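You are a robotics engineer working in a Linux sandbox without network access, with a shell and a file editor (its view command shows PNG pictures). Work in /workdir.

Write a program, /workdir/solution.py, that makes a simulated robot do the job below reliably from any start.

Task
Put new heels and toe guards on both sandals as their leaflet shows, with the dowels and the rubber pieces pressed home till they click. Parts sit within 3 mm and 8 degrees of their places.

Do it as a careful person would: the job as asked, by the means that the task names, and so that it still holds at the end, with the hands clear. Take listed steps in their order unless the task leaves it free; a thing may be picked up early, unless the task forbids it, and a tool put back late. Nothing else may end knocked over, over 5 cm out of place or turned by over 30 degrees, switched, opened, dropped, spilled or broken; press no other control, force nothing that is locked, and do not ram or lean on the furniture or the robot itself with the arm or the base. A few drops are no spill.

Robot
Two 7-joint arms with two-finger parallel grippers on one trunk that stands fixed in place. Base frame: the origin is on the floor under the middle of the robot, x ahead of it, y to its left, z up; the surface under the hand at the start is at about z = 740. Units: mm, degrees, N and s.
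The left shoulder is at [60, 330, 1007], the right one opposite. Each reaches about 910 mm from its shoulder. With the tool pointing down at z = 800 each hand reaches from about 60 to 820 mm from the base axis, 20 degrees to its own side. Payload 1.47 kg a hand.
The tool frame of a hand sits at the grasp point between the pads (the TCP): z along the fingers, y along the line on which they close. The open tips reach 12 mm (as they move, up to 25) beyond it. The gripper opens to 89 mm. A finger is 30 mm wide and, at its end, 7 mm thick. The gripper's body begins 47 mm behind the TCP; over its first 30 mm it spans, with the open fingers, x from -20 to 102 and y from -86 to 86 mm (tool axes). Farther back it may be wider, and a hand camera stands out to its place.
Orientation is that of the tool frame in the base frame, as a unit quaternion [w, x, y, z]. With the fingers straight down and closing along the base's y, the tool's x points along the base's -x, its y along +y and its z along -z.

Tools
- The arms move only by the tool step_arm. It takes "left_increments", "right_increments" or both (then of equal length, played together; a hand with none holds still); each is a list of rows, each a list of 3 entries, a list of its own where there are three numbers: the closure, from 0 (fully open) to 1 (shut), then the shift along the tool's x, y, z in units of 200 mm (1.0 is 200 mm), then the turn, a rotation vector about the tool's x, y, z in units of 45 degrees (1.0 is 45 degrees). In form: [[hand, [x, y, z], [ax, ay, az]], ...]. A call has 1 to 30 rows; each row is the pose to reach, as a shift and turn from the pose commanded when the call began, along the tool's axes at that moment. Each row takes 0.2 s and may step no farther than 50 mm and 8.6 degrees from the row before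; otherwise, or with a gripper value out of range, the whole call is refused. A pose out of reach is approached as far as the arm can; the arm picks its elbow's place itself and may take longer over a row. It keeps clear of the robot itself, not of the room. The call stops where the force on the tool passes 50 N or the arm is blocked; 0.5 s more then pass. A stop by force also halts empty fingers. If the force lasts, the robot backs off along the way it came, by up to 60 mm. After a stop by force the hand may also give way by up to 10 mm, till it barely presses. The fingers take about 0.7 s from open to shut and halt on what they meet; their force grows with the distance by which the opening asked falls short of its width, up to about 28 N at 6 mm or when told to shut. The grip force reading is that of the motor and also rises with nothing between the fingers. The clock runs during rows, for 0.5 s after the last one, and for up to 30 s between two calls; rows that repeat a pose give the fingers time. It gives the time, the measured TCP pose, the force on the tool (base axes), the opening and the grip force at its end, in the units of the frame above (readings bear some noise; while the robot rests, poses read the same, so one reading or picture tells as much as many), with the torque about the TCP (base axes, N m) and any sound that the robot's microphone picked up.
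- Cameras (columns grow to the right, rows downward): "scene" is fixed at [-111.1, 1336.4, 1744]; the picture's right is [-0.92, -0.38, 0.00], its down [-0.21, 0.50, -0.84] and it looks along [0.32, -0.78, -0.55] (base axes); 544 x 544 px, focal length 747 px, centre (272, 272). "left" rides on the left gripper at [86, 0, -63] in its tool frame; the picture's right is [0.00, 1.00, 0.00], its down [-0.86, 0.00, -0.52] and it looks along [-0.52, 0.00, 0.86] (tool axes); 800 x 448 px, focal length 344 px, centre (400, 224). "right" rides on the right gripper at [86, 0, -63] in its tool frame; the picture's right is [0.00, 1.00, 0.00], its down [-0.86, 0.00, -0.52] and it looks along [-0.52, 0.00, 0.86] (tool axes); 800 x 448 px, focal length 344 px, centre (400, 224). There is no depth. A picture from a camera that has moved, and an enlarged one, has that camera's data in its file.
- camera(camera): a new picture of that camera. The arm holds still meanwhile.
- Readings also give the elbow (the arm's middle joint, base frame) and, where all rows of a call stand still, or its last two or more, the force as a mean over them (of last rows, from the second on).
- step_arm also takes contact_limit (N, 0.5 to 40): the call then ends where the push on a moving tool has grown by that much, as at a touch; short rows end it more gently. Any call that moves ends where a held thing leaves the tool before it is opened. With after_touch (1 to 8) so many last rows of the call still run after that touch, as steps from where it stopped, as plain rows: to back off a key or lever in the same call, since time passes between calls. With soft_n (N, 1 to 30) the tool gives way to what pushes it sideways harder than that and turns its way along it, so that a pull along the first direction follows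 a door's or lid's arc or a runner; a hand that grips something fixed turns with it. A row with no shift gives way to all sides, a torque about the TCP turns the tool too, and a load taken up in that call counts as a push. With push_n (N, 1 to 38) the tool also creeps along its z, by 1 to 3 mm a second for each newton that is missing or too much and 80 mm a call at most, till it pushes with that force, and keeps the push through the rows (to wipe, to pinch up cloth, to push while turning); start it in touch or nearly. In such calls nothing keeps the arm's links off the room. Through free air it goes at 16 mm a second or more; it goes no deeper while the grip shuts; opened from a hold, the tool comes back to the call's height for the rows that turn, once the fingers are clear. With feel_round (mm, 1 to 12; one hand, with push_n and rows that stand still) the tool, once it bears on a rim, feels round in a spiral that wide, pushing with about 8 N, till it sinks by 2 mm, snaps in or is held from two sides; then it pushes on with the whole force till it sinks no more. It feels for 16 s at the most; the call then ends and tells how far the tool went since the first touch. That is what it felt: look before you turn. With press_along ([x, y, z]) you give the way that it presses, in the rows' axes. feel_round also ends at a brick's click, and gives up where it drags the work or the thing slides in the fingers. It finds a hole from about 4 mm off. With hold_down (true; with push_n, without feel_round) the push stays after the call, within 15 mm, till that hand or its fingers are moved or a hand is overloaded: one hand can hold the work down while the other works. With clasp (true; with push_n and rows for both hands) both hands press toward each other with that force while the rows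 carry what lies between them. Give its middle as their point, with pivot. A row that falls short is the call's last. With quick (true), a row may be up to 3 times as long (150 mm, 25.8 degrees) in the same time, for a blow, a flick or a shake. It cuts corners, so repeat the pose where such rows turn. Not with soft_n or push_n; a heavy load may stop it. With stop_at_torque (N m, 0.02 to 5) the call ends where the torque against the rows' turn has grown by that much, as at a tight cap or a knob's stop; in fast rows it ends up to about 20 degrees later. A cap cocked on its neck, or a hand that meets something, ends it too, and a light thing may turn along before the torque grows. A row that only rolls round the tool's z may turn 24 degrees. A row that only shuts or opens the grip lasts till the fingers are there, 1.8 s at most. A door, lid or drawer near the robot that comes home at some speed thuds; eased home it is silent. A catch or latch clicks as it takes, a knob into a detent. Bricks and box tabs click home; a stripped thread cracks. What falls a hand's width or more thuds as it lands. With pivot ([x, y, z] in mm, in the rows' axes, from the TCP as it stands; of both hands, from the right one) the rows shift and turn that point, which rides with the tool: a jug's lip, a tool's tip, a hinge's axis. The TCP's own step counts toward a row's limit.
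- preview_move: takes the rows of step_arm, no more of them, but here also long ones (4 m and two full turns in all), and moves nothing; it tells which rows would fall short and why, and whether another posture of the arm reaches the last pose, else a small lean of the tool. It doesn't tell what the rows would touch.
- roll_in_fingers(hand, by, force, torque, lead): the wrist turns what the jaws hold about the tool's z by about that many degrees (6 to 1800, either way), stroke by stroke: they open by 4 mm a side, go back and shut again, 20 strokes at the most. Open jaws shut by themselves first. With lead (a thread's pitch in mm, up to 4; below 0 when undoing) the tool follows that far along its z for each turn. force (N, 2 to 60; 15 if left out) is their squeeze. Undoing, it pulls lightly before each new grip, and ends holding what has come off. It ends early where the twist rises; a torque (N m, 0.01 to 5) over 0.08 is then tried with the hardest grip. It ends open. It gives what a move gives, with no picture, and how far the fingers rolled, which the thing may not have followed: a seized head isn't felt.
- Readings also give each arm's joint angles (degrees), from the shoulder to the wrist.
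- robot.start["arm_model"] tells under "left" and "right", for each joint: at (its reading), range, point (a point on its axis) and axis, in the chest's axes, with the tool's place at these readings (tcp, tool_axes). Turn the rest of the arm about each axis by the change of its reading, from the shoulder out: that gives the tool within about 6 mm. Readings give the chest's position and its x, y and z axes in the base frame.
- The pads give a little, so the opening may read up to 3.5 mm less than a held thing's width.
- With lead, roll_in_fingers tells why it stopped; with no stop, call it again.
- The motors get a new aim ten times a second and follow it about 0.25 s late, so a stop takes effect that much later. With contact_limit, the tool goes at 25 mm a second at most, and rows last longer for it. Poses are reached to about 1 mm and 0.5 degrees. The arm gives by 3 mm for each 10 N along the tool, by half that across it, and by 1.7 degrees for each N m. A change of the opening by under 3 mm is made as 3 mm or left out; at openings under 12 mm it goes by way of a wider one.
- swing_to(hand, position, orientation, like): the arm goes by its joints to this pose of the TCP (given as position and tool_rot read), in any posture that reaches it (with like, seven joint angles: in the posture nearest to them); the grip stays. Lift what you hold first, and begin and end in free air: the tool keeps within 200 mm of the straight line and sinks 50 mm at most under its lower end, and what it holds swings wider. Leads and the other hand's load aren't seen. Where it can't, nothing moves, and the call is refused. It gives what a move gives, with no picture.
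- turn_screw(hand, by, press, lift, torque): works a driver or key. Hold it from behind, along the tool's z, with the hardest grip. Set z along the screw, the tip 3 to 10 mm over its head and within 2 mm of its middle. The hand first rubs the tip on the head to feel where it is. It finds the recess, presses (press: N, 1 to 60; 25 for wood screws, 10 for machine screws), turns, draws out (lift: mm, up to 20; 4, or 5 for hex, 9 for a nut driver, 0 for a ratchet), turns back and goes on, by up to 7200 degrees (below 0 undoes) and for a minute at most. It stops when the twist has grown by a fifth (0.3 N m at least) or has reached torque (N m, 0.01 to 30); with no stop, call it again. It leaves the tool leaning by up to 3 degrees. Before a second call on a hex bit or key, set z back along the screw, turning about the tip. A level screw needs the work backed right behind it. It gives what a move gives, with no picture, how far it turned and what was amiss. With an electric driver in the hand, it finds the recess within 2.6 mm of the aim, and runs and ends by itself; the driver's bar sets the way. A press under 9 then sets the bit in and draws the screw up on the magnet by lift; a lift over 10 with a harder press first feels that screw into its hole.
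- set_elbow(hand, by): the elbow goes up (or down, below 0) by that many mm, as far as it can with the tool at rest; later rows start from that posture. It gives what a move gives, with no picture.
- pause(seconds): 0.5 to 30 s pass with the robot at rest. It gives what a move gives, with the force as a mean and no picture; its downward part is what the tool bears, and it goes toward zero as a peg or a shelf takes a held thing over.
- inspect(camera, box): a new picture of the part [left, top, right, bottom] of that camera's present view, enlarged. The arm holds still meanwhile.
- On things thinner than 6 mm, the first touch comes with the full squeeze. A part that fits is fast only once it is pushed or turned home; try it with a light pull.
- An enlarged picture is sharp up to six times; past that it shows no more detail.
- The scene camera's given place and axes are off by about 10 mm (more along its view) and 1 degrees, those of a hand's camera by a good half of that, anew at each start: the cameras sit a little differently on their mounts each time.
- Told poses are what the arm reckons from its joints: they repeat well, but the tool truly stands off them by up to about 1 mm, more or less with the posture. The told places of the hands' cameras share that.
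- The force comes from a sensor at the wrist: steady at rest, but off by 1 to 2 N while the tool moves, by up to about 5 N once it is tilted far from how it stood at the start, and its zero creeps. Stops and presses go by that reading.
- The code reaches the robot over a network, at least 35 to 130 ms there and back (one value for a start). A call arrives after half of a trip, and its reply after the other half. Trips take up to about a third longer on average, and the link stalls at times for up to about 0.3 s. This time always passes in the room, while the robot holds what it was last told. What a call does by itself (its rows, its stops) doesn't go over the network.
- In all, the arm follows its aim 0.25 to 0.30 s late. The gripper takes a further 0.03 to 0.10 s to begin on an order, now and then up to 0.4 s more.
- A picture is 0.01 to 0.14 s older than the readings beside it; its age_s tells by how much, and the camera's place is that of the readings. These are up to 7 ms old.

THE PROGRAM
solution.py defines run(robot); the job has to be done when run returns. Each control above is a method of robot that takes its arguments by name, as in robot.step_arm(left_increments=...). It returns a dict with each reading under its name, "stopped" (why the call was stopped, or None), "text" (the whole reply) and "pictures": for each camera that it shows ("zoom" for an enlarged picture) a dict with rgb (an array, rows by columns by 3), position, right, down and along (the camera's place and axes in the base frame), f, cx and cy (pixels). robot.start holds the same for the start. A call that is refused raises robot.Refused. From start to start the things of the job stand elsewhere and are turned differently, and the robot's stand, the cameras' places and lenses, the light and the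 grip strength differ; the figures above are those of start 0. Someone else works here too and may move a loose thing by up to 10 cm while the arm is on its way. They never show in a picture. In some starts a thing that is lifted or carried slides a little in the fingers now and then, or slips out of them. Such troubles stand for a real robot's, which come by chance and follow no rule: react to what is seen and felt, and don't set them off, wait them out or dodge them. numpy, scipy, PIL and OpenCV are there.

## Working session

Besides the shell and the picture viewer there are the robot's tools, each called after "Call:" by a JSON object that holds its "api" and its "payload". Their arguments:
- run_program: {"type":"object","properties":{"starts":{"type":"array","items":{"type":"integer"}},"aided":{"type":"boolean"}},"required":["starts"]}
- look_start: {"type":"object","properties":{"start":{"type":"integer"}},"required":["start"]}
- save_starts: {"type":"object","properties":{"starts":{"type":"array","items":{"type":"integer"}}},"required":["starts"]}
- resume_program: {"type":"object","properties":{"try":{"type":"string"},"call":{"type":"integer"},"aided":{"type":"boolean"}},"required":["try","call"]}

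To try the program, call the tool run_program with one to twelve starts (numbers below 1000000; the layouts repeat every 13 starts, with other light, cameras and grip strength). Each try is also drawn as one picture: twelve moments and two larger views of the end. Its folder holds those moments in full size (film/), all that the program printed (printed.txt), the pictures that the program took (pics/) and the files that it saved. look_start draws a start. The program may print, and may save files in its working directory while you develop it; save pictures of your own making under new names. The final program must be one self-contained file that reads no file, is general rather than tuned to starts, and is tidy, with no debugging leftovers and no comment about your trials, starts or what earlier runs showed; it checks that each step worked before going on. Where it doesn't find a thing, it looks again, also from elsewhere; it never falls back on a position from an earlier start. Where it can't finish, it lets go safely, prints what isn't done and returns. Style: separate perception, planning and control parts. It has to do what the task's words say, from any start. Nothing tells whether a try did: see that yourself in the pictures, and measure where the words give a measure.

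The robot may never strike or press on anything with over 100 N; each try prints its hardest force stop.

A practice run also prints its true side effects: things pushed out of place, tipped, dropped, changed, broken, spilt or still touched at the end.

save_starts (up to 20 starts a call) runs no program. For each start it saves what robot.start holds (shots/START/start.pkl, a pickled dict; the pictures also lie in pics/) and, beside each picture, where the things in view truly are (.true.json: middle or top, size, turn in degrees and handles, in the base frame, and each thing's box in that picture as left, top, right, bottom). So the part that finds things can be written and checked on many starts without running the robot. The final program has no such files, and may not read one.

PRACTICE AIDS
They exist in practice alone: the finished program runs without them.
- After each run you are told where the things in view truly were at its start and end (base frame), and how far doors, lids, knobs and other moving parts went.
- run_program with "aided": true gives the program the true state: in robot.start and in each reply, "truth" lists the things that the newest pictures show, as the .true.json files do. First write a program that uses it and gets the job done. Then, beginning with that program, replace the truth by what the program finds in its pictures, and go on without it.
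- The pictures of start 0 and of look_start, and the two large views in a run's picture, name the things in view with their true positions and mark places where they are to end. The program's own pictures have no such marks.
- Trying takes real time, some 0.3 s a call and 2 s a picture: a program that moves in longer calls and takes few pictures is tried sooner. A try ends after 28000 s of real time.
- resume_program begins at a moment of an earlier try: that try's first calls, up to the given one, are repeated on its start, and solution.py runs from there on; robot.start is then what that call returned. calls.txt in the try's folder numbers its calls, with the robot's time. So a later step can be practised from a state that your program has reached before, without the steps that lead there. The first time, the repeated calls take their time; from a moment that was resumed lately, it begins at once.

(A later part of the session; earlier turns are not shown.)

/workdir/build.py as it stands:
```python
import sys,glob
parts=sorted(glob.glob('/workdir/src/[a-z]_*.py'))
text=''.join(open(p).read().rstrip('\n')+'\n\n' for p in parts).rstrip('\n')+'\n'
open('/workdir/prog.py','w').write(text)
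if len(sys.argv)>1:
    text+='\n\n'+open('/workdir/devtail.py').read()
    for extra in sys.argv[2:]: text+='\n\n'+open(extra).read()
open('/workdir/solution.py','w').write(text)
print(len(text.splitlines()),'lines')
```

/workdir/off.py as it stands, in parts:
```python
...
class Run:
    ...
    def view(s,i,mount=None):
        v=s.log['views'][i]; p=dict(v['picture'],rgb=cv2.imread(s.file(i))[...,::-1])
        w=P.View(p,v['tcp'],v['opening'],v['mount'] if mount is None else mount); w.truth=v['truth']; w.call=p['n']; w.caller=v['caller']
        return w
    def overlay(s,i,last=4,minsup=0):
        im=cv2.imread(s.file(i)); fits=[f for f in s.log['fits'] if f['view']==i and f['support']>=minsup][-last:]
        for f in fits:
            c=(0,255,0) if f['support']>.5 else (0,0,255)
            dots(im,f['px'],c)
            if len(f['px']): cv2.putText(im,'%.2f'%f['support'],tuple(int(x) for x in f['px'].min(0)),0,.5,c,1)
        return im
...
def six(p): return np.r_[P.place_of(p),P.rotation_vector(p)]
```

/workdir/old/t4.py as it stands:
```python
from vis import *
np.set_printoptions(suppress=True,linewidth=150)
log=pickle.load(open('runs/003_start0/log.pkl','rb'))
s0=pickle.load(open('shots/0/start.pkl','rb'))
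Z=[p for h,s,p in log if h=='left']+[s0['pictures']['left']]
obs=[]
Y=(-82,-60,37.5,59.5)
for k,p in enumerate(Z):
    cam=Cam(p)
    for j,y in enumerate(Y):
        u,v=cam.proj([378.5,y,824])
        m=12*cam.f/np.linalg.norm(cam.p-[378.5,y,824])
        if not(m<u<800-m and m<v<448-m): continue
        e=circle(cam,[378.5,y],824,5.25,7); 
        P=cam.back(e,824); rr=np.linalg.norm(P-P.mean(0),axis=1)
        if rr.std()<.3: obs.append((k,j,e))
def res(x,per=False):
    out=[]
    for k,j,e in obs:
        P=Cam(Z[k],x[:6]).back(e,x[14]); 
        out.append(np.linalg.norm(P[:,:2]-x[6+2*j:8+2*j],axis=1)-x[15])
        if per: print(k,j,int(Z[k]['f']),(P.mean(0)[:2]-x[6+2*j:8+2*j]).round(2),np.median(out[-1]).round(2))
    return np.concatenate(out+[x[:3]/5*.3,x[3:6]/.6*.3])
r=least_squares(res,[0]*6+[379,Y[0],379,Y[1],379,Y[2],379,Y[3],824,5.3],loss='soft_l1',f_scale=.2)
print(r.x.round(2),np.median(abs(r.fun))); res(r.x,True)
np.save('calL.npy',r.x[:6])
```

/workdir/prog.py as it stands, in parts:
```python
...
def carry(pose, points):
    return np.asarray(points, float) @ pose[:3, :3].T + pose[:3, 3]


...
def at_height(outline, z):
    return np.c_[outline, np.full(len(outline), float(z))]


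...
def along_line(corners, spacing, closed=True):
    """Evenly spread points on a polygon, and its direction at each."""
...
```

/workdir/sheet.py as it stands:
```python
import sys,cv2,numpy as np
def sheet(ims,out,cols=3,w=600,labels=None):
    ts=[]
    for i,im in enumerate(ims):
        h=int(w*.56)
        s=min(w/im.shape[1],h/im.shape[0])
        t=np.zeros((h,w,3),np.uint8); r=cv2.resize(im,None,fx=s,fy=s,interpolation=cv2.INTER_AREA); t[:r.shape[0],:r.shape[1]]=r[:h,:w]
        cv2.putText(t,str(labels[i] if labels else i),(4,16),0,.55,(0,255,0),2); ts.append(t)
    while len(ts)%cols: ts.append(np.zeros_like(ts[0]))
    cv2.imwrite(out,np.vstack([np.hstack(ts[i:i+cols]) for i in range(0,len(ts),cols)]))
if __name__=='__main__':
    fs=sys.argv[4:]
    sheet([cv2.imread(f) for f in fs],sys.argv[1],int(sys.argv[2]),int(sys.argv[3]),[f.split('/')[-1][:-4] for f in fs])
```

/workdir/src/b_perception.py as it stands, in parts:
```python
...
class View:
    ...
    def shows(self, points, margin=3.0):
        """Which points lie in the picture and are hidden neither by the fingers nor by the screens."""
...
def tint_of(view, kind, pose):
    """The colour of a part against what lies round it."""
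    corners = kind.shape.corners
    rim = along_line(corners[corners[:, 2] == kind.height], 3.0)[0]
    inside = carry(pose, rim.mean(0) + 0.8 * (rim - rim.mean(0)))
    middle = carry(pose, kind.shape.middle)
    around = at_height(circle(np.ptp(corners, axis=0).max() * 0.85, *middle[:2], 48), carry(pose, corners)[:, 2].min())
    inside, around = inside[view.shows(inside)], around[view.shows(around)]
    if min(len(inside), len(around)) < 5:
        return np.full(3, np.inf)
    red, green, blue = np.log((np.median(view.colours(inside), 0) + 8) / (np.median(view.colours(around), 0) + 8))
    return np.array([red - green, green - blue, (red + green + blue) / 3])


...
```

```bash
cd /workdir && cat src/c_planning.py src/d_control.py
```

```text
# =============================================================================
# Planning
# =============================================================================

TRAVEL_HEIGHT = 200.0
LOOK_HEIGHT = 70.0
ROUGH = 6.0  # a plan that costs more is only good for laying a part elsewhere

Grasp = namedtuple("Grasp", "held width cost")
Plan = namedtuple("Plan", "arm held width opening target cost")


def tool_pose(position, yaw, pitch=0.0):
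    """Fingers down; at yaw 0 the camera is on the robot's side. Pitch leans the hand toward its camera."""
    return shift(*position) @ turn(z=yaw) @ DOWN @ turn(y=-pitch)


def looking_down(position, yaw):
    """The tool's pose with its camera at the position, looking straight down."""
    return tool_pose(position, yaw, -CAMERA_TILT) @ shift(*-place_of(MOUNT))


def lean_and_yaw(tool):
    lean = swing([0, 0, -1], tool[:3, 2])
    return lean, yaw_of(inverse(turn(*lean)) @ tool @ DOWN)


def poses_agree(a, b, distance, angle):
    difference = inverse(a) @ b
    return np.linalg.norm(place_of(difference)) < distance and np.linalg.norm(rotation_vector(difference)) < angle


def raised_to(pose, z):
    return placed_at(pose, (*pose[:2, 3], max(z, pose[2, 3])))


class Reach:
    """Which poses of the tool an arm can take, from the lengths of its links."""

    def __init__(self, model, chest):
        points, tool_z = np.array(model["point"], float), np.array(model["tool_axes"], float)[2]
        hand = model["tcp"] - points[4]
        self.shoulder = points[0] + chest
        self.length = np.linalg.norm(points[3] - points[1]) + np.linalg.norm(points[4] - points[3])
        self.hand_length = np.dot(hand, tool_z)
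        self.wrist_offset = np.linalg.norm(np.cross(hand, tool_z))

    def bearing(self, tool):
        x, y = tool[:2, 3] - self.shoulder[:2]
        return np.degrees(np.arctan2(y, x))

    def roll(self, tool):
        """How far the wrist is rolled, from 0 to 360; it cannot pass through 0."""
        return (lean_and_yaw(tool)[1] - self.bearing(tool)) % 360.0

    def slack(self, tool):
        """By how many mm the arm could still stretch."""
        x, y, z = carry(inverse(tool), self.shoulder)
        return self.length - np.hypot(np.hypot(x, y) - self.wrist_offset, z + self.hand_length)

    def strain(self, *tools):
        """A cost for poses near the arm's limits; infinite beyond them."""
        slack = min(self.slack(tool) for tool in tools)
        roll = min(180.0 - abs(self.roll(tool) - 180.0) for tool in tools)
        return np.inf if slack < 6.0 or roll < 18.0 else 0.08 * max(30.0 - slack, 0.0) + 0.05 * max(35.0 - roll, 0.0)


class Bench:
    """What is known of the things on the table."""

    def __init__(self, stand):
        self.stand = stand
        self.leaflet = None
        self.tape = None
        self.loose = []
        self.fitted = []

    @property
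    def table_z(self):
        return self.stand[2, 3] - SEAT_HEIGHT

    @property
    def travel_z(self):
        return self.table_z + TRAVEL_HEIGHT

    def site(self, kind, y):
        return self.stand @ shift(kind.site[0], y, kind.site[1])

    def without(self, *parts):
        bench = copy(self)
        bench.loose = [part for part in self.loose if part not in parts]
        return bench

    def solids(self, but=None):
        bodies = STAND_SOLIDS + ([] if self.leaflet is None else [carry(inverse(self.stand) @ self.leaflet, LEAFLET_SOLID)])
        return ([Solid(carry(self.stand, body)) for body in bodies]
                + [part.solid for part in self.loose + self.fitted if part is not but])

    def clearance(self, tool, opening, solids):
        """How near the hand comes to anything; it comes straight down, so nothing is nearer on its way."""
        points = carry(tool, hand_points(round(opening)))
        return -1.0 if points[:, 2].min() < self.table_z else min(solid.distance(points) for solid in solids)

    def trespass(self, tool, opening):
        """A cost for reaching low over the tape, where someone else's things stand."""
        if self.tape is None:
            return 0.0
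        _, y, z = carry(inverse(self.stand) @ tool, hand_points(round(opening))).T
        depth = np.minimum(y - self.tape - 20.0, 15.0 - z).max()
        return np.inf if depth > 40.0 else 0.12 * max(depth, 0.0)


def finger_pose(point, yaw, pitch, width):
    """The tool's pose with the fingers' lower edge over the point and their lowest corner at its height."""
    aside = min(abs(pitch), 20.0) / 2
    rise = (FINGER_HALF_WIDTH - aside) * np.sin(np.radians(abs(pitch)))
    return shift(z=rise) @ tool_pose(point, yaw, pitch) @ shift(-aside * np.sign(pitch), 0, -finger_reach(width))


def pinches(kind):
    """Where two fingers hold a flat part without turning it: (the middle between them, yaw, width, cost)."""
    outline = kind.shape.corners[:, :2]
    size = np.ptp(outline, axis=0)
    for yaw in (90, 270):
        yield (kind.shape.middle[0], 0.0), yaw, size[0], 0.0
    for yaw in () if kind is GUARD else (0, 180):
        yield (3.0, 0.0), yaw, size[1], 1.5
    for yaw in range(0, 360, 5):
        closing = turn(z=yaw)[:2, 1]
        first, second = outline[(outline @ closing).argmin()], outline[(outline @ closing).argmax()]
        skew = angle_between(np.r_[second - first, 0], np.r_[closing, 0])
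        if skew < 13.0 and (kind is GUARD or 20 < yaw % 90 < 70) and abs(closing[1]) > 0.3:
            yield (first + second) / 2, yaw, np.dot(second - first, closing), ROUGH + 0.15 * skew


def grasps_of(part):
    """The ways to take the part, the best first; each has the part's pose in the tool's axes."""
    kind, grasps = part.kind, []
    if kind is DOWEL:
        for yaw, aside in product(range(0, 360, 15), (-4.0, 4.0)):
            tool = finger_pose((0, 0, kind.grip), yaw, 0.0, 10.0) @ shift(-aside)
            grasps.append(Grasp(inverse(tool), 10.0, 0.5 * (aside > 0)))
    else:
        stances = [(pitch, 0.0) for pitch in range(-35, 36, 5)] + [(0, -7.0), (0, 7.0)]
        for (middle, yaw, width, cost), (pitch, aside) in product(pinches(kind), stances):
            tool = finger_pose((*middle, kind.grip), yaw, pitch, width) @ shift(aside)
            grasps.append(Grasp(inverse(tool), width, cost + 0.1 * abs(pitch) + 0.15 * abs(aside)))
    return sorted(grasps, key=lambda grasp: grasp.cost)


def crowding(clearance):
    return np.inf if clearance < 2.5 else 0.3 * max(9.0 - clearance, 0.0)


def pick_options(bench, arms, part, grasp, solids):
    """A plan, still without a target, for each arm that can take the part with this grasp."""
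    tool = part.pose @ inverse(grasp.held)
    strains = [arm.reach.strain(tool, raised_to(tool, bench.travel_z))
               + 0.02 * max(arm.sign * (bench.stand[1, 3] - part.middle[1]) - 90.0, 0.0) for arm in arms]
    if min(strains) == np.inf:
        return []
    openings = [min(grasp.width + play, FULL_OPENING) for play in (16, 9)]
    cost, opening = min((crowding(bench.clearance(tool, opening, solids)) + bench.trespass(tool, opening)
                         + 0.2 * (openings[0] - opening), opening) for opening in openings)
    return [Plan(arm, grasp.held, grasp.width, opening, None, grasp.cost + cost + strain)
            for arm, strain in zip(arms, strains) if cost + strain < np.inf]


def placing_cost(bench, plan, target, solids):
    tool = target @ inverse(plan.held)
    strain = plan.arm.reach.strain(tool, raised_to(tool, bench.travel_z))
    if strain == np.inf or bench.clearance(shift(z=6.0) @ tool, plan.width + 8, solids) < 2.5:
        return np.inf
    return strain


def plan_transfer(bench, arms, part, target, limit=np.inf):
    """The best plan to bring the part to the target in one grasp; None if there is none that costs under the limit."""
    solids = bench.solids(but=part)
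    best = None
    for grasp in grasps_of(part):
        for plan in pick_options(bench, arms, part, grasp, solids) if grasp.cost < limit else ():
            targets = [target]
            if part.kind is DOWEL:
                facing = lean_and_yaw(target @ inverse(plan.held))[1] - yaw_of(target)
                targets = [target @ turn(z=yaw - facing) for yaw in (90, 270)]
            for spun in targets if plan.cost < limit else ():
                cost = plan.cost + placing_cost(bench, plan, spun, solids)
                if cost < limit:
                    best, limit = plan._replace(target=spun, cost=cost), cost - 0.01
    return best


def plan_relocation(bench, arms, part, target):
    """A plan to lay the part on a free spot beside the stand from which it can be taken well; or None."""
    solids = bench.solids(but=part)
    options = sorted((plan for grasp in grasps_of(part) for plan in pick_options(bench, arms, part, grasp, solids)),
                     key=lambda plan: plan.cost)
    spots = [bench.stand @ shift(x, side * y, -SEAT_HEIGHT) @ turn(z=yaw)
             for x in range(-120, 181, 30) for y in (170, 200) for side in (1, -1) for yaw in (0, 180, 90, 270)]
    for spot in sorted(spots, key=lambda pose: gap(pose, part.pose)) if options else ():
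        laid = Part(part.kind, spot)
        if min(solid.distance(carry(spot, skin(part.kind.shape.corners, 8.0))) for solid in solids) < 15.0:
            continue
        plan = next((plan for plan in options[:12] if placing_cost(bench, plan, spot, solids) < np.inf), None)
        if plan is not None and plan_transfer(bench.without(part), arms, laid, target, ROUGH - 1.0):
            return plan._replace(target=spot)
    return None


def look_pose(bench, plan, part):
    """A pose over the grasp that is well clear of everything and from which the part shows."""
    solids = bench.solids(but=part)
    tool = part.pose @ inverse(plan.held)
    rim = carry(part.pose, part.kind.shape.corners)
    rim = rim[rim[:, 2] > part.middle[2]]
    for back, height in product((0, 40, 80), range(70, 180, 15)):
        pose = shift(z=height) @ tool @ shift(-back)
        eye = place_of(pose @ plan.arm.mount)
        if (np.mean(np.any([solid.hides(eye, rim) for solid in solids], axis=0)) < 0.2
                and plan.arm.reach.strain(pose) < np.inf
                and min(bench.clearance(placed_at(tool, place), plan.opening, solids)
                        for place in (place_of(pose), (*tool[:2, 3], pose[2, 3]))) > 12.0):
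            return pose
    return raised_to(tool, bench.travel_z)


def plan_press(bench, arms, point, but=None):
    """The arm and pose with which shut finger tips best press down on the point; None if there are none."""
    solids = bench.solids(but)
    options = []
    for arm, yaw, pitch in product(arms, (0, 90, 180, 270), (0, 10, -10, 20, -20, 30, -30)):
        tool = tool_pose(point, yaw, pitch) @ shift(-FINGER_HALF_WIDTH * np.sign(pitch), 0, -finger_reach(0.0))
        turning = abs(arm.reach.roll(tool) - arm.reach.roll(arm.aim))
        cost = arm.reach.strain(tool, raised_to(tool, bench.travel_z)) + 0.1 * abs(pitch) + 0.002 * turning
        options.append((cost + 0.5 * arms.index(arm), arm, tool))
    for cost, arm, tool in sorted(options, key=lambda option: option[0]):
        if cost < np.inf and bench.clearance(shift(z=6.0) @ tool, 0.0, solids) > 2.5:
            return arm, tool
    return None

# =============================================================================
# Control
# =============================================================================

class Arm:
    """One arm with its gripper and camera. It keeps track of the pose last commanded, its aim."""

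    SIDEWAYS_GIVE = 0.3  # mm for each N

    def __init__(self, robot, side, readings):
        self.robot, self.side, self.readings = robot, side, readings
        self.sign = 1 if side == "left" else -1
        self.reach = Reach(robot.start["arm_model"][side], robot.start["chest position"])
        self.aim = self.pose
        self.closure = 1.0 - min(self.opening / FULL_OPENING, 1.0)
        self.held_width = None
        self.sounds = []
        self.mount = MOUNT
        self.stand = None
        self.idle_force = self.force

    @property
    def pose(self):
        w, x, y, z = self.readings[self.side + "_tool_rot"]
        pose = shift(*self.readings[self.side + "_position"])
        pose[:3, :3] = Rotation.from_quat([x, y, z, w]).as_matrix()
        return pose

    @property
    def force(self):
        return np.array(self.readings[self.side + "_wrist_force"], float)

    @property
    def push(self):
        return (self.force - self.idle_force)[2]

    @property
    def opening(self):
        return float(self.readings[self.side + "_grip_width"])

    def _path(self, start, goal, step):
        """Poses on the straight way to the goal; the wrist rolls the way round that keeps it within its range."""
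        (lean0, yaw0), (lean1, yaw1) = lean_and_yaw(start), lean_and_yaw(goal)
        present = 180.0 + self.sign * self.readings[self.side + "_joint angles"][6]
        rolled = present + wrap(self.reach.roll(self.aim) - present) if start is self.aim else self.reach.roll(start)
        sweep = wrap(self.reach.bearing(goal) - self.reach.bearing(start))
        roll = wrap(yaw1 - yaw0)
        if abs(roll) > 20.0 or not -20.0 < rolled + roll - sweep < 380.0:
            roll = self.reach.roll(goal) - rolled + sweep
        way = place_of(goal) - place_of(start)
        count = int(max(np.linalg.norm(way) / step, np.hypot(roll, np.linalg.norm(lean1 - lean0)) / 7.5)) + 1
        return [shift(*(place_of(start) + t * way)) @ turn(*(lean0 + t * (lean1 - lean0)))
                @ turn(z=yaw0 + t * roll) @ DOWN for t in np.arange(1, count + 1) / count]

    def _play(self, poses, **options):
        """One call of step_arm. Tells whether it ran to its end."""
        start, back = self.aim, inverse(self.aim)
        rows = [[self.closure, (place_of(back @ pose) / 200).tolist(), (rotation_vector(back @ pose) / 45).tolist()]
                for pose in poses]
        reply = self.robot.step_arm(**{self.side + "_increments": rows}, **options)
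        self.readings.update(reply)
        self.sounds += [line for line in reply["text"].splitlines() if line.startswith("heard")]
        self.aim = poses[-1]
        if reply["stopped"]:
            way = place_of(poses[-1]) - place_of(start)
            done = np.dot(place_of(self.pose) - place_of(start), way) / max(np.dot(way, way), 1e-6)
            on_line = placed_at(start, place_of(start) + done * way)
            self.aim = on_line if poses_agree(on_line, self.pose, 1.5, 1.0) else self.pose
        if self.held_width is not None and self.opening < 0.5 * self.held_width:
            self.held_width = None
            raise Slipped("it left the fingers")
        return not reply["stopped"]

    def move(self, *goals, step=40.0, rest=0, touch=None):
        """Goes straight from goal to goal and rests for so many rows. Tells whether it got to the last.

        With touch it goes only till the push has grown by so many N.
        """
        path = [pose for start, goal in zip((self.aim,) + goals, goals) for pose in self._path(start, goal, step)]
        calls = [path[k:k + 22] for k in range(0, len(path), 22)]
        calls[-1] += [path[-1]] * rest
        options = {} if touch is None else {"contact_limit": touch}
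        return all(self._play(poses, **options) for poses in calls)

    def go(self, *goals, step=40.0, rest=4):
        """Goes through free air and makes sure that it has got there."""
        if not self.move(*goals, step=step, rest=rest):
            raise Trouble("the %s arm was stopped on its way" % self.side)
        for _ in range(2):
            if not poses_agree(self.pose, goals[-1], 2.0, 1.5):
                self.aim = self.pose
                self.move(goals[-1], rest=rest)
        if not poses_agree(self.pose, goals[-1], 4.0, 3.0):
            raise Trouble("the %s arm does not get to %s" % (self.side, np.round(place_of(goals[-1]))))
        self.idle_force = self.force

    def travel(self, goal, z, rest=4):
        """Goes up to the height z, across and down to the goal; it lingers at the corners so as not to cut them."""
        over, onto = raised_to(self.aim, z), raised_to(goal, z)
        self.go(over, over, onto, onto, goal, rest=rest)

    def ask_opening(self, opening):
        """The fingers go to this opening with the next move."""
        self.held_width = None
        self.closure = float(np.clip(1.0 - opening / FULL_OPENING, 0.0, 1.0))

    def set_opening(self, opening):
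        self.ask_opening(opening)
        self._play([self.aim])

    def grip(self, width):
        """Shuts the fingers on a thing of about this width."""
        self.set_opening(0.0)
        if not width - 5.0 < self.opening < width + 3.0:
            raise Trouble("the fingers shut to %.1f mm, not to %.1f" % (self.opening, width))
        self.held_width = self.opening

    def press(self, line, limit, lowest, step=2.0):
        """Pushes down the vertical through the pose, till a click, the limit of force or the lowest height.

        The arm strays as it gives under the load; each step undoes that, but yields to a push from the side.
        Tells whether it clicked.
        """
        while not self.clicked and self.push < limit and self.pose[2, 3] > lowest:
            unforced = shift(*-self.SIDEWAYS_GIVE * (self.force - self.idle_force)[:2]) @ self.pose
            stray = 0.8 * (line[:2, 3] - unforced[:2, 3])
            twist = 0.6 * rotation_vector(line @ inverse(self.pose))
            aim = placed_at(turn(*twist) @ self.aim, place_of(self.aim) + (*stray, -step))
            if not self.move(aim) or self.pose[2, 3] - aim[2, 3] > limit:
                break
        return self.clicked

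    def ease(self, line):
        """Takes the load off, on the vertical through the pose."""
        self.move(placed_at(line, (*line[:2, 3], self.pose[2, 3] + 0.3)), step=4.0, rest=1)

    @property
    def clicked(self):
        return any("snap" in sound or "click" in sound for sound in self.sounds)

    def look(self):
        picture = self.robot.camera(camera=self.side)["pictures"][self.side]
        return View(picture, place_of(self.pose), self.opening, self.mount)
```

```bash
cd /workdir && cat src/e_job.py; ls runs; ls runs/012_start0; cat runs/012_start0/printed.txt
```

```text
# =============================================================================
# The job
# =============================================================================

STEPS = [(DOWEL, y) for y in HOLE_PLACES[:, 1]] + [(kind, y) for kind in FLAT_KINDS for y in SANDAL_Y]


class Job:
    def __init__(self, robot):
        readings = dict(robot.start)
        self.robot = robot
        self.arms = self.left, self.right = [Arm(robot, side, readings) for side in ("left", "right")]
        self.bench = None
        self.working = None

    # ----- getting one's bearings

    def park(self, arm):
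        yaw = lean_and_yaw(arm.aim)[1]
        rest = tool_pose((280, 420 * arm.sign, 1080), yaw)
        if arm.reach.strain(rest) > 0:
            rest = tool_pose(place_of(rest), arm.reach.bearing(rest) + np.clip(arm.reach.roll(arm.aim), 45, 315))
        arm.travel(rest, TABLE_Z + TRAVEL_HEIGHT, rest=0)

    def use(self, arm):
        """Gives this arm the room over the stand."""
        if arm is not self.working:
            self.park(self.right if arm is self.left else self.left)
            self.working = arm
        if arm.stand is not None:
            self.bench.stand = arm.stand

    def locate_stand(self):
        for arm in self.arms:
            stand = find_stand(View(self.robot.start["pictures"][arm.side], place_of(arm.pose), arm.opening, MOUNT), TABLE_Z)
            if stand is not None:
                return stand
        for x, y in product((400, 500, 300), (0, -120, 120)):
            arm = self.left if y > 0 else self.right
            self.use(arm)
            arm.travel(looking_down((x, y, TABLE_Z + 380), 0), TABLE_Z + 280)
            stand = find_stand(arm.look(), TABLE_Z)
            if stand is not None:
                return stand
        raise Trouble("the sandals' stand is not to be seen")

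    def calibrate(self, arm):
        """Looks at the heel holes from all sides to learn where the camera sits and the stand stands."""
        self.use(arm)
        sightings = []
        for yaw, pitch, aside in ((0, 15, 0), (0, -15, 40), (90, -10, -50), (180, 10, -30), (180, -25, 40), (270, -10, 50)):
            arm.go(tool_pose(place_of(self.bench.stand), yaw * arm.sign, pitch) @ shift(0, aside * arm.sign, -120))
            view = arm.look()
            sightings.append((view, find_holes(view, self.bench.stand, 35.0)))
        arm.mount, arm.stand, misfit = calibrate(sightings, self.bench.stand)
        note("CAL", arm.side, [len(h) for _, h in sightings], _six(inverse(MOUNT) @ arm.mount), _six(arm.stand), misfit)
        self.bench.stand = arm.stand

    def look_down(self, arm, x, y, yaw, height=300.0):
        """A view from straight over a place given on the stand's axes."""
        self.use(arm)
        arm.ask_opening(FULL_OPENING)
        arm.travel(looking_down(carry(self.bench.stand, (x, y, height - SEAT_HEIGHT)), yaw), self.bench.travel_z)
        return arm.look()

    def take_stock(self, view, kinds, area):
        """Brings the list of loose things up to date with what the view shows of an area on the stand's axes."""
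        bench = self.bench
        x, y = bench.stand[:2, 3]
        for kind in kinds:
            fits = find_loose(view, kind, bench.table_z, np.add(area, (x, x, y, y)), bench.without(*bench.loose).solids())
            room = (1 if kind is RACK else 2) - sum(part.kind is kind for part in bench.fitted)
            found = [Part(kind, fit.pose) for fit in fits]
            kept = [part for part in bench.loose if part.kind is kind
                    and all(gap(part.pose, other.pose) > 25 for other in found)
                    and view.shows(carry(part.pose, kind.shape.corners)).mean() < 0.8]
            bench.loose = [part for part in bench.loose if part.kind is not kind] + (found + kept)[:room]
            note("STOCK", kind.name, [(np.round(_six(f.pose)[[0, 1, 5]], 1).tolist(), round(f.support, 2)) for f in fits], len(kept))

    def survey_side(self, arm):
        view = self.look_down(arm, 50, 180 * arm.sign, 270 * arm.sign)
        self.take_stock(view, FLAT_KINDS, (-200, 300, *sorted((100 * arm.sign, 300 * arm.sign))))
        return view

    def survey_rack(self):
        bench = self.bench
        view = self.look_down(self.left, -110, 0, 0, 280.0)
        self.take_stock(view, [RACK], (-220, -20, -160, 160))
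        bench.loose = [part for part in bench.loose if part.kind is not DOWEL]
        for rack in [part for part in bench.loose if part.kind is RACK]:
            fits = find_dowels(view, rack.pose)
            note("DOWELS", [round(f.support, 2) for f in fits])
            bench.loose += [Part(DOWEL, rack.pose @ shift(x, 0, RACK_FLOOR)) for x, fit in zip(RACK_SLOTS, fits) if fit.support > 0.4]

    def get_bearings(self):
        self.bench = Bench(self.locate_stand())
        views = []
        for arm in (self.right, self.left):
            self.calibrate(arm)
            views.append(self.survey_side(arm))
        self.bench.leaflet = find_leaflet(views, self.bench.stand)
        self.bench.tape = find_tape(views[1], self.bench.stand)
        note("LEAFLET", _six(self.bench.leaflet), "tape", self.bench.tape)
        self.survey_rack()

    # ----- taking a part

    def choose(self, kind, site):
        """The part to take next and the plan for it."""
        parts = [part for part in self.bench.loose if part.kind is kind]
        arms = [self.left] if kind is DOWEL else self.arms
        options = [(plan_transfer(self.bench, arms, part, site, ROUGH), part) for part in parts]
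        options = [(plan, part) for plan, part in options if plan is not None]
        if options:
            return min(options, key=lambda option: option[0].cost), False
        for part in parts:
            plan = plan_relocation(self.bench, self.arms, part, site)
            if plan is not None:
                return (plan, part), True
        raise Trouble("no %s is to be had" % kind.name)

    def sight(self, view, part):
        """Where the part lies now; None if it is gone from there."""
        bench = self.bench
        view = view.behind(bench.solids(but=part))
        if part.kind is DOWEL:
            fit = fit_standing_dowel(view, part.pose, RACK.height - RACK_FLOOR, 3.0)
            note("SIGHT", part.kind.name, _six(fit.pose), fit.support)
            middle = carry(fit.pose, (0, 0, 45))
            return placed_at(part.pose, (*middle[:2], bench.table_z + RACK_FLOOR)) if fit.support > 0.4 else None
        fit = refit_loose(view, part.kind, placed_at(part.pose, (*part.pose[:2, 3], bench.table_z)))
        note("SIGHT", part.kind.name, _six(fit.pose), fit.support, tint_of(view, part.kind, fit.pose))
        return fit.pose if fit.support > 0.6 and has_colour(view, part.kind, fit.pose) else None

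    def take(self, plan, part):
        bench, arm = self.bench, plan.arm
        self.use(arm)
        arm.ask_opening(plan.opening)
        arm.travel(look_pose(bench, plan, part), bench.travel_z)
        pose = self.sight(arm.look(), part)
        if pose is None:
            raise Trouble("the %s is no longer where it was" % part.kind.name)
        part.pose = pose
        tool = pose @ inverse(plan.held)
        arm.go(raised_to(tool, arm.aim[2, 3]), rest=0)
        if not arm.move(tool, step=5.0, touch=4.0) and arm.pose[2, 3] > tool[2, 3] + 2.0:
            raise Trouble("something is in the fingers' way to the %s" % part.kind.name)
        arm.grip(plan.width)
        held = inverse(arm.pose) @ pose
        arm.go(shift(z=25.0) @ arm.aim, step=10.0, rest=0)
        return held

    def release(self, arm, opening):
        arm.set_opening(opening)
        arm.go(shift(z=50.0) @ arm.aim, step=15.0, rest=0)

    def lay_down(self, plan, part, held):
        arm = plan.arm
        tool = plan.target @ inverse(held)
        arm.travel(shift(z=70.0) @ tool, self.bench.travel_z, rest=0)
        arm.move(tool, step=5.0, touch=3.0)
        part.pose = plan.target
        self.release(arm, plan.opening)

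    # ----- putting it in its place

    def dowels_at(self, y):
        return [part for part in self.bench.fitted if part.kind is DOWEL and gap(part.pose, self.bench.site(DOWEL, y)) < 20]

    def aim_at(self, view, kind, y):
        """Where a part of this kind has to go, from the hole, dowels or pins that the view shows."""
        site = self.bench.site(kind, y)
        if kind is DOWEL:
            return fit_hole(view, site)
        if kind is GUARD:
            return fit_pins(view, site)
        hidden = kind.site[1] - DOWEL.site[1]
        fits = [fit_standing_dowel(view, self.bench.site(DOWEL, y + side * HOLE_Y), hidden, 4.0) for side in (1, -1)]
        tops = [top_of(fit.pose) for fit in fits]
        note("TOPS", [carry(inverse(site), top).round(2).tolist() for top in tops], [round(f.support, 2) for f in fits])
        across = tops[0] - tops[1]
        pose = shift(*np.mean(tops, 0)[:2], site[2, 3]) @ turn(z=np.degrees(np.arctan2(-across[0], across[1])))
        return Fit(pose, min(fit.support for fit in fits))

    def set_on(self, plan, part, held, y):
        bench, arm, kind = self.bench, plan.arm, part.kind
        site = bench.site(kind, y)
        entry = {DOWEL.name: 12.0, GUARD.name: PIN_LENGTH}.get(kind.name, DOWEL_LENGTH + DOWEL.site[1] - kind.site[1])
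        spin = inverse(site) @ placed_at(plan.target, place_of(site))
        tool = site @ spin @ inverse(held)
        back = turn(z=lean_and_yaw(tool)[1])[:3, 0] * (15.0 if kind is DOWEL else 45.0)
        lift = 50.0 if kind is DOWEL else entry + 25.0
        arm.travel(shift(*back) @ shift(z=lift) @ tool, bench.travel_z)
        view = arm.look()
        grip = fit_held(view, kind, held)
        target = self.aim_at(view.behind([Part(kind, view.tool @ grip.pose).solid]), kind, y)
        note("HELD", _six(inverse(held) @ grip.pose), grip.support, "TARGET", _six(inverse(site) @ target.pose), target.support)
        tool = target.pose @ spin @ inverse(grip.pose)
        arm.go(raised_to(tool, arm.aim[2, 3]), shift(z=entry + 8.0) @ tool, step=15.0)
        arm.sounds.clear()
        note("GOAL", _six(tool), "entry z", tool[2, 3] + entry)
        arm.move(shift(z=-2.0) @ tool, step=3.0, touch=3.0)
        clicked = arm.press(tool, 24.0 if kind.clicks else 6.0, tool[2, 3] - 2.5)
        note("END", clicked, arm.pose[2, 3] - tool[2, 3], arm.push)
        arm.ease(tool)
        self.release(arm, plan.width + 10.0)
        bench.loose.remove(part)
        part.pose = site
        bench.fitted.append(part)
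        if kind.clicks and not clicked:
            self.press_home(part)

    def press_home(self, part):
        """Presses on the part with shut finger tips."""
        top = carry(part.pose, (0, 0, part.kind.height))
        arm, tool = plan_press(self.bench, sorted(self.arms, key=lambda arm: arm is not self.working), top, part)
        self.use(arm)
        arm.ask_opening(0.0)
        arm.travel(shift(z=30.0) @ tool, top[2] + 60.0)
        arm.sounds.clear()
        note("PRESS", _six(tool))
        arm.move(shift(z=-2.0) @ tool, step=3.0, touch=3.0)
        clicked = arm.press(tool, 38.0, tool[2, 3] - 3.0, step=3.0)
        note("END", clicked, arm.pose[2, 3] - tool[2, 3], arm.push)
        arm.ease(tool)
        arm.go(shift(z=40.0) @ tool, step=15.0, rest=0)

    def fit(self, kind, y):
        for _ in range(4):
            try:
                (plan, part), aside = self.choose(kind, self.bench.site(kind, y))
                note("PLAN", kind.name, y, plan.arm.side, _six(part.pose), lean_and_yaw(plan.target @ inverse(plan.held)), plan.cost, aside)
                held = self.take(plan, part)
                if aside:
                    self.lay_down(plan, part, held)
                    continue
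                return self.set_on(plan, part, held, y)
            except Trouble as trouble:
                note("TROUBLE", trouble)
                print(trouble)
                self.release(self.working, self.working.opening + 10)
                self.survey_rack() if kind is DOWEL else self.survey_side(self.left if kind in (LIFT, BLOCK) else self.right)
        raise Trouble("gave up")


def run(robot):
    job = Job(robot)
    job.get_bearings()
    for kind, y in STEPS:
        job.fit(kind, y)
    job.park(job.working)
002_start0
003_start0
004_start0
005_start0
006_start0
007_start0
008_start0
009_start0
010_start0
010_start10
011_start1
011_start10
011_start11
011_start3
011_start4
011_start6
011_start7
011_start8
012_start0
calls.txt
film
film.png
log.pkl
pics
printed.txt
solution.py
trace.txt
no dowel is to be had
no dowel is to be had
no dowel is to be had
no dowel is to be had
Traceback (most recent call last):
  File "solution.py", line 1365, in run
    (globals().get("experiment") or _run)(_Rec(robot))
    ~~~~~~~~~~~~~~~~~~~~~~~~~~~~~~~~~~~~~^^^^^^^^^^^^^
  File "solution.py", line 1317, in run
    job.fit(kind, y)
    ~~~~~~~^^^^^^^^^
  File "solution.py", line 1310, in fit
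    raise Trouble("gave up")
<run_path>.Trouble: gave up
calls 49 real 90
```

View /workdir/start0/pics/000_scene.png

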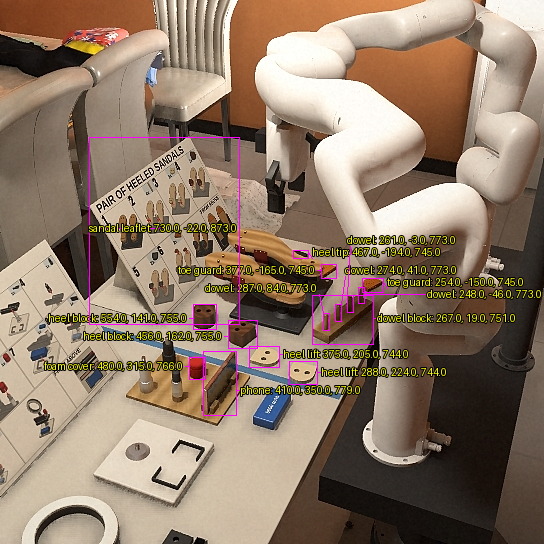

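```bash
cd /workdir && cat > t7.py <<'E'
from off import *
r=Run('012_start0')
i=15
v=r.view(i); print(v.caller)
for f in r.log['fits']:
    if f['view']==i: print(f['caller'],six(f['start']),six(f['pose']),round(f['support'],2),P.tint_of(v,P.RACK,f['pose']))
print([ (t['name'],t.get('middle'),t.get('turn')) for t in v.truth if 'dowel' in t['name']])
cv2.imwrite('/tmp/o.png',r.overlay(i,20))
E
python3 t7.py
```

```text
['run', 'get_bearings', 'survey_rack', 'look_down', 'look']
find_loose [267.14  18.34 740.42   0.     0.    72.5 ] [266.86  18.6  740.42   0.     0.    73.05] 0.87 [0.01 0.06 0.91]
find_loose [310.89   9.59 740.42   0.     0.    90.  ] [311.05   8.92 740.42   0.     0.    89.8 ] 0.46 [-0.26 -0.09  0.82]
find_loose [219.64 139.59 740.42   0.     0.    90.  ] [219.47 139.64 740.42   0.     0.    89.91] 0.49 [ 0.06 -0.15  0.39]
find_loose [319.64  39.59 740.42   0.     0.    72.5 ] [319.92  40.49 740.42   0.     0.    73.03] 0.44 [-0.2  -0.24  0.58]
find_loose [219.64  22.09 740.42   0.     0.    90.  ] [218.95  22.81 740.42   0.     0.    89.71] 0.48 [-0.18 -0.02  0.87]
find_loose [310.89  -9.16 740.42   0.     0.    90.  ] [311.51  -8.4  740.42   0.     0.    90.64] 0.43 [-0.14 -0.04  0.64]
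find_loose [219.64  45.84 740.42   0.     0.    90.  ] [219.08  46.05 740.42   0.     0.    89.64] 0.47 [-0.14  0.01  0.77]
find_loose [355.89  13.34 740.42   0.     0.    90.  ] [356.2   13.52 740.42   0.     0.    89.93] 0.44 [-0.01 -0.04 -0.83]
[('dowel', None, None), ('dowel', None, None), ('dowel', None, None), ('dowel', None, None), ('dowel block', None, None)]
```

View /tmp/o.png

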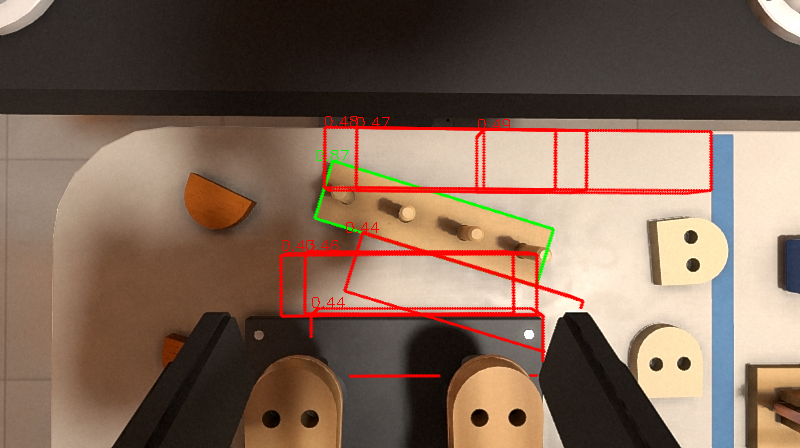

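```bash
cd /workdir && python3 - <<'E'
import re
p='src/b_perception.py'; s=open(p).read()
old=s[s.index('    corners = kind.shape.corners\n    rim = along_line'):s.index('    inside, around = inside[view.shows(inside)]')]
new='''    corners = kind.shape.corners
    rim, directions = along_line(corners[corners[:, 2] == kind.height], 3.0)
    spokes, outward = rim - rim.mean(0), np.cross(directions, (0, 0, 1))
    outward *= np.sign((outward * spokes).sum(1, keepdims=True))
    inside = carry(pose, rim.mean(0) + 0.8 * spokes)
    around = at_height(carry(pose, rim + 18.0 * outward)[:, :2], carry(pose, corners)[:, 2].min())
'''
s=s.replace(old,new); open(p,'w').write(s)
E
python3 build.py dev; python3 t7.py | head -3; cat t4.py; cat runs/012_start0/trace.txt | grep -v '#' | head -30
```

```text
1372 lines
['run', 'get_bearings', 'survey_rack', 'look_down', 'look']
find_loose [267.14  18.34 740.42   0.     0.    72.5 ] [266.86  18.6  740.42   0.     0.    73.05] 0.87 [ 0.14  0.27 -0.13]
find_loose [310.89   9.59 740.42   0.     0.    90.  ] [311.05   8.92 740.42   0.     0.    89.8 ] 0.46 [-0.09 -0.    0.66]
from off import *
import time
V=pickle.load(open('surv.pkl','rb'))
ims=[];lab=[];rows=[]
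for (st,h,k),(i,m,s,truth) in V.items():
    v=Run(f'011_start{st}').view(i,m); im=bgr(v)
    x,y,z=P.place_of(s); tz=z-75
    area=(x-200,x+300,y+90,y+330) if h=='L' else (x-200,x+300,y-330,y-90)
    kinds=[P.LIFT,P.BLOCK,P.TIP,P.GUARD]
    if k: area=(x-220,x-20,y-150,y+150); kinds=[P.RACK]
    for kind in kinds:
        t=time.time()
        yaws=np.arange(0,360,7.5) if not k else np.arange(0,180,2.5)
        sc=P.scan_plane(v,kind.shape,tz+kind.height,area,yaws,cell=1.25)
        for X,Y,yaw,score in P.best_matches(*sc,yaws,5,12.):
            f=P.fit_shape(v,kind.shape,P.shift(X,Y,tz)@P.turn(z=yaw),(3,3,0,0,0,5),reach=2.5)
            c=P.carry(f.pose,kind.shape.middle)
            d,T=min([(np.linalg.norm(c[:2]-t['centre'][:2]),t) for t in truth if t['name']==kind.name],key=lambda a:a[0])
            top=kind.shape.solids[0]; top=top[top[:,2]>0]; o=P.along_line(top,4.)[0]; mid=o.mean(0)
            inner=np.median(v.colours(P.carry(f.pose,mid+(o-mid)*.8)),0)
            ring=P.carry(f.pose,(mid+(o-mid)*1.7)*(1,1,0)); ring=np.median(v.colours(ring),0)
            l=np.log((inner+8)/(ring+8))
            rows.append((kind.name,d<6,st,h,score,f.support,l[0]-l[1],l[1]-l[2],l.mean(),*(c[:2]-T['centre'][:2]),P.wrap(P.yaw_of(f.pose)-T['yaw']),*np.log((inner[:2]+8)/(inner[1:]+8))))
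            if d<6: draw(im,v,kind.shape,f.pose)
    ims.append(im); lab.append(f'{st}{h}')
pickle.dump(rows,open('rows.pkl','wb'))
for name in ('heel lift','heel block','heel tip','toe guard','dowel block'):
    R=[r for r in rows if r[0]==name]; T=np.array([r[4:] for r in R if r[1]]); print(name,len(T),'score sup rg gb lum dx dy dyaw absrg absgb'); print(' min',T.min(0)); print(' med',np.median(T,0)); print(' max',T.max(0))
    F=sorted([r for r in R if not r[1]],key=lambda r:-r[5])[:5]
    for r in F: print('   false',r[2:4],np.array(r[4:9]),np.array(r[-2:]))
sheet(ims,'pics/s.png',4,500,lab)
CAL right [4, 4, 4, 4, 4, 4] [-1.11, -1.72, 2.35, -0.14, -0.04, -0.25] [380.23, -9.54, 815.07, 0.0, 0.0, -0.04] 0.17
STOCK heel lift [] 0
STOCK heel block [] 0
STOCK heel tip [([466.4, -194.1, 170.9], 0.88), ([565.6, -197.7, 105.0], 0.88)] 0
STOCK toe guard [([372.3, -162.5, -17.9], 0.85), ([250.1, -146.7, -25.7], 0.83)] 0
CAL left [4, 4, 4, 4, 4, 4] [-0.58, -0.88, 6.28, 0.22, 0.68, -0.24] [379.64, -10.41, 815.42, 0.0, 0.0, 0.02] 0.13
STOCK heel lift [([376.2, 204.8, 1.4], 0.91), ([287.7, 222.4, -85.4], 0.88)] 0
STOCK heel block [([554.3, 139.6, -68.4], 0.95), ([454.3, 161.7, 166.7], 0.94)] 0
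STOCK heel tip [] 2
STOCK toe guard [] 2
LEAFLET [633.65, -22.33, 740.42, 0.0, 0.0, 0.02] tape 265.0
STOCK dowel block [] 0
TROUBLE no dowel is to be had
STOCK dowel block [] 0
TROUBLE no dowel is to be had
STOCK dowel block [] 0
TROUBLE no dowel is to be had
STOCK dowel block [] 0
TROUBLE no dowel is to be had
STOCK dowel block [] 0
```

Call:
{"api": "run_program", "payload": {"starts": [0], "aided": true}}

```text
start 0: the program ran to its end; ended at 274 s after 146 calls; force stops 0; side effects: none; picture: runs/013_start0/film.png
truly, at the start (base frame, mm): heel lift middle [288.0, 224.0, 744.0], turned -175.0 degrees; heel block middle [456.0, 162.0, 755.0], turned 76.0 degrees; heel lift middle [375.0, 205.0, 744.0], turned -89.0 degrees; heel block middle [554.0, 141.0, 755.0], turned -158.0 degrees; dowel middle [287.0, 84.0, 773.0], turned -107.0 degrees; dowel middle [274.0, 41.0, 773.0], turned -107.0 degrees; heel tip middle [467.0, -194.0, 745.0], turned 81.0 degrees; toe guard middle [254.0, -150.0, 745.0], turned -116.0 degrees; dowel middle [261.0, -3.0, 773.0], turned -107.0 degrees; dowel middle [248.0, -46.0, 773.0], turned -107.0 degrees; heel tip middle [565.0, -199.0, 745.0], turned 15.0 degrees; toe guard middle [377.0, -165.0, 745.0], turned -108.0 degrees; sandal leaflet middle [730.0, -22.0, 873.0], turned -91.0 degrees; dowel block middle [267.0, 19.0, 751.0], turned -107.0 degrees; phone middle [410.0, 350.0, 779.0], turned -90.0 degrees; foam cover middle [480.0, 315.0, 766.0], turned -90.0 degrees
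truly, at the end (base frame, mm): heel lift middle [288.0, 224.0, 744.0], turned -175.0 degrees; heel block middle [456.0, 162.0, 755.0], turned 76.0 degrees; heel lift middle [375.0, 205.0, 744.0], turned -89.0 degrees; heel block middle [554.0, 141.0, 755.0], turned -158.0 degrees; dowel middle [380.0, -81.0, 831.0], turned -90.0 degrees; dowel middle [379.0, -58.0, 831.0], turned -90.0 degrees; heel tip middle [467.0, -194.0, 745.0], turned 81.0 degrees; toe guard middle [254.0, -150.0, 745.0], turned -116.0 degrees; dowel middle [380.0, 39.0, 831.0], turned -90.0 degrees; dowel middle [380.0, 62.0, 831.0], turned -90.0 degrees; heel tip middle [565.0, -199.0, 745.0], turned 15.0 degrees; toe guard middle [377.0, -165.0, 745.0], turned -108.0 degrees; foam cover middle [480.0, 315.0, 766.0], turned -90.0 degrees; upper pole middle [550.0, 305.0, 781.0], turned -90.0 degrees; dowel block middle [267.0, 19.0, 751.0], turned -107.0 degrees; phone middle [410.0, 350.0, 779.0], turned -90.0 degrees
the heel lift is no longer where it was
the heel lift is no longer where it was
the heel lift is no longer where it was
the heel lift is no longer where it was
Traceback (most recent call last):
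  File "solution.py", line 1366, in run
    (globals().get("experiment") or _run)(_Rec(robot))
    ~~~~~~~~~~~~~~~~~~~~~~~~~~~~~~~~~~~~~^^^^^^^^^^^^^
  File "solution.py", line 1318, in run
    job.fit(kind, y)
    ~~~~~~~^^^^^^^^^
  File "solution.py", line 1311, in fit
    raise Trouble("gave up")
<run_path>.Trouble: gave up
calls 146 real 203
```

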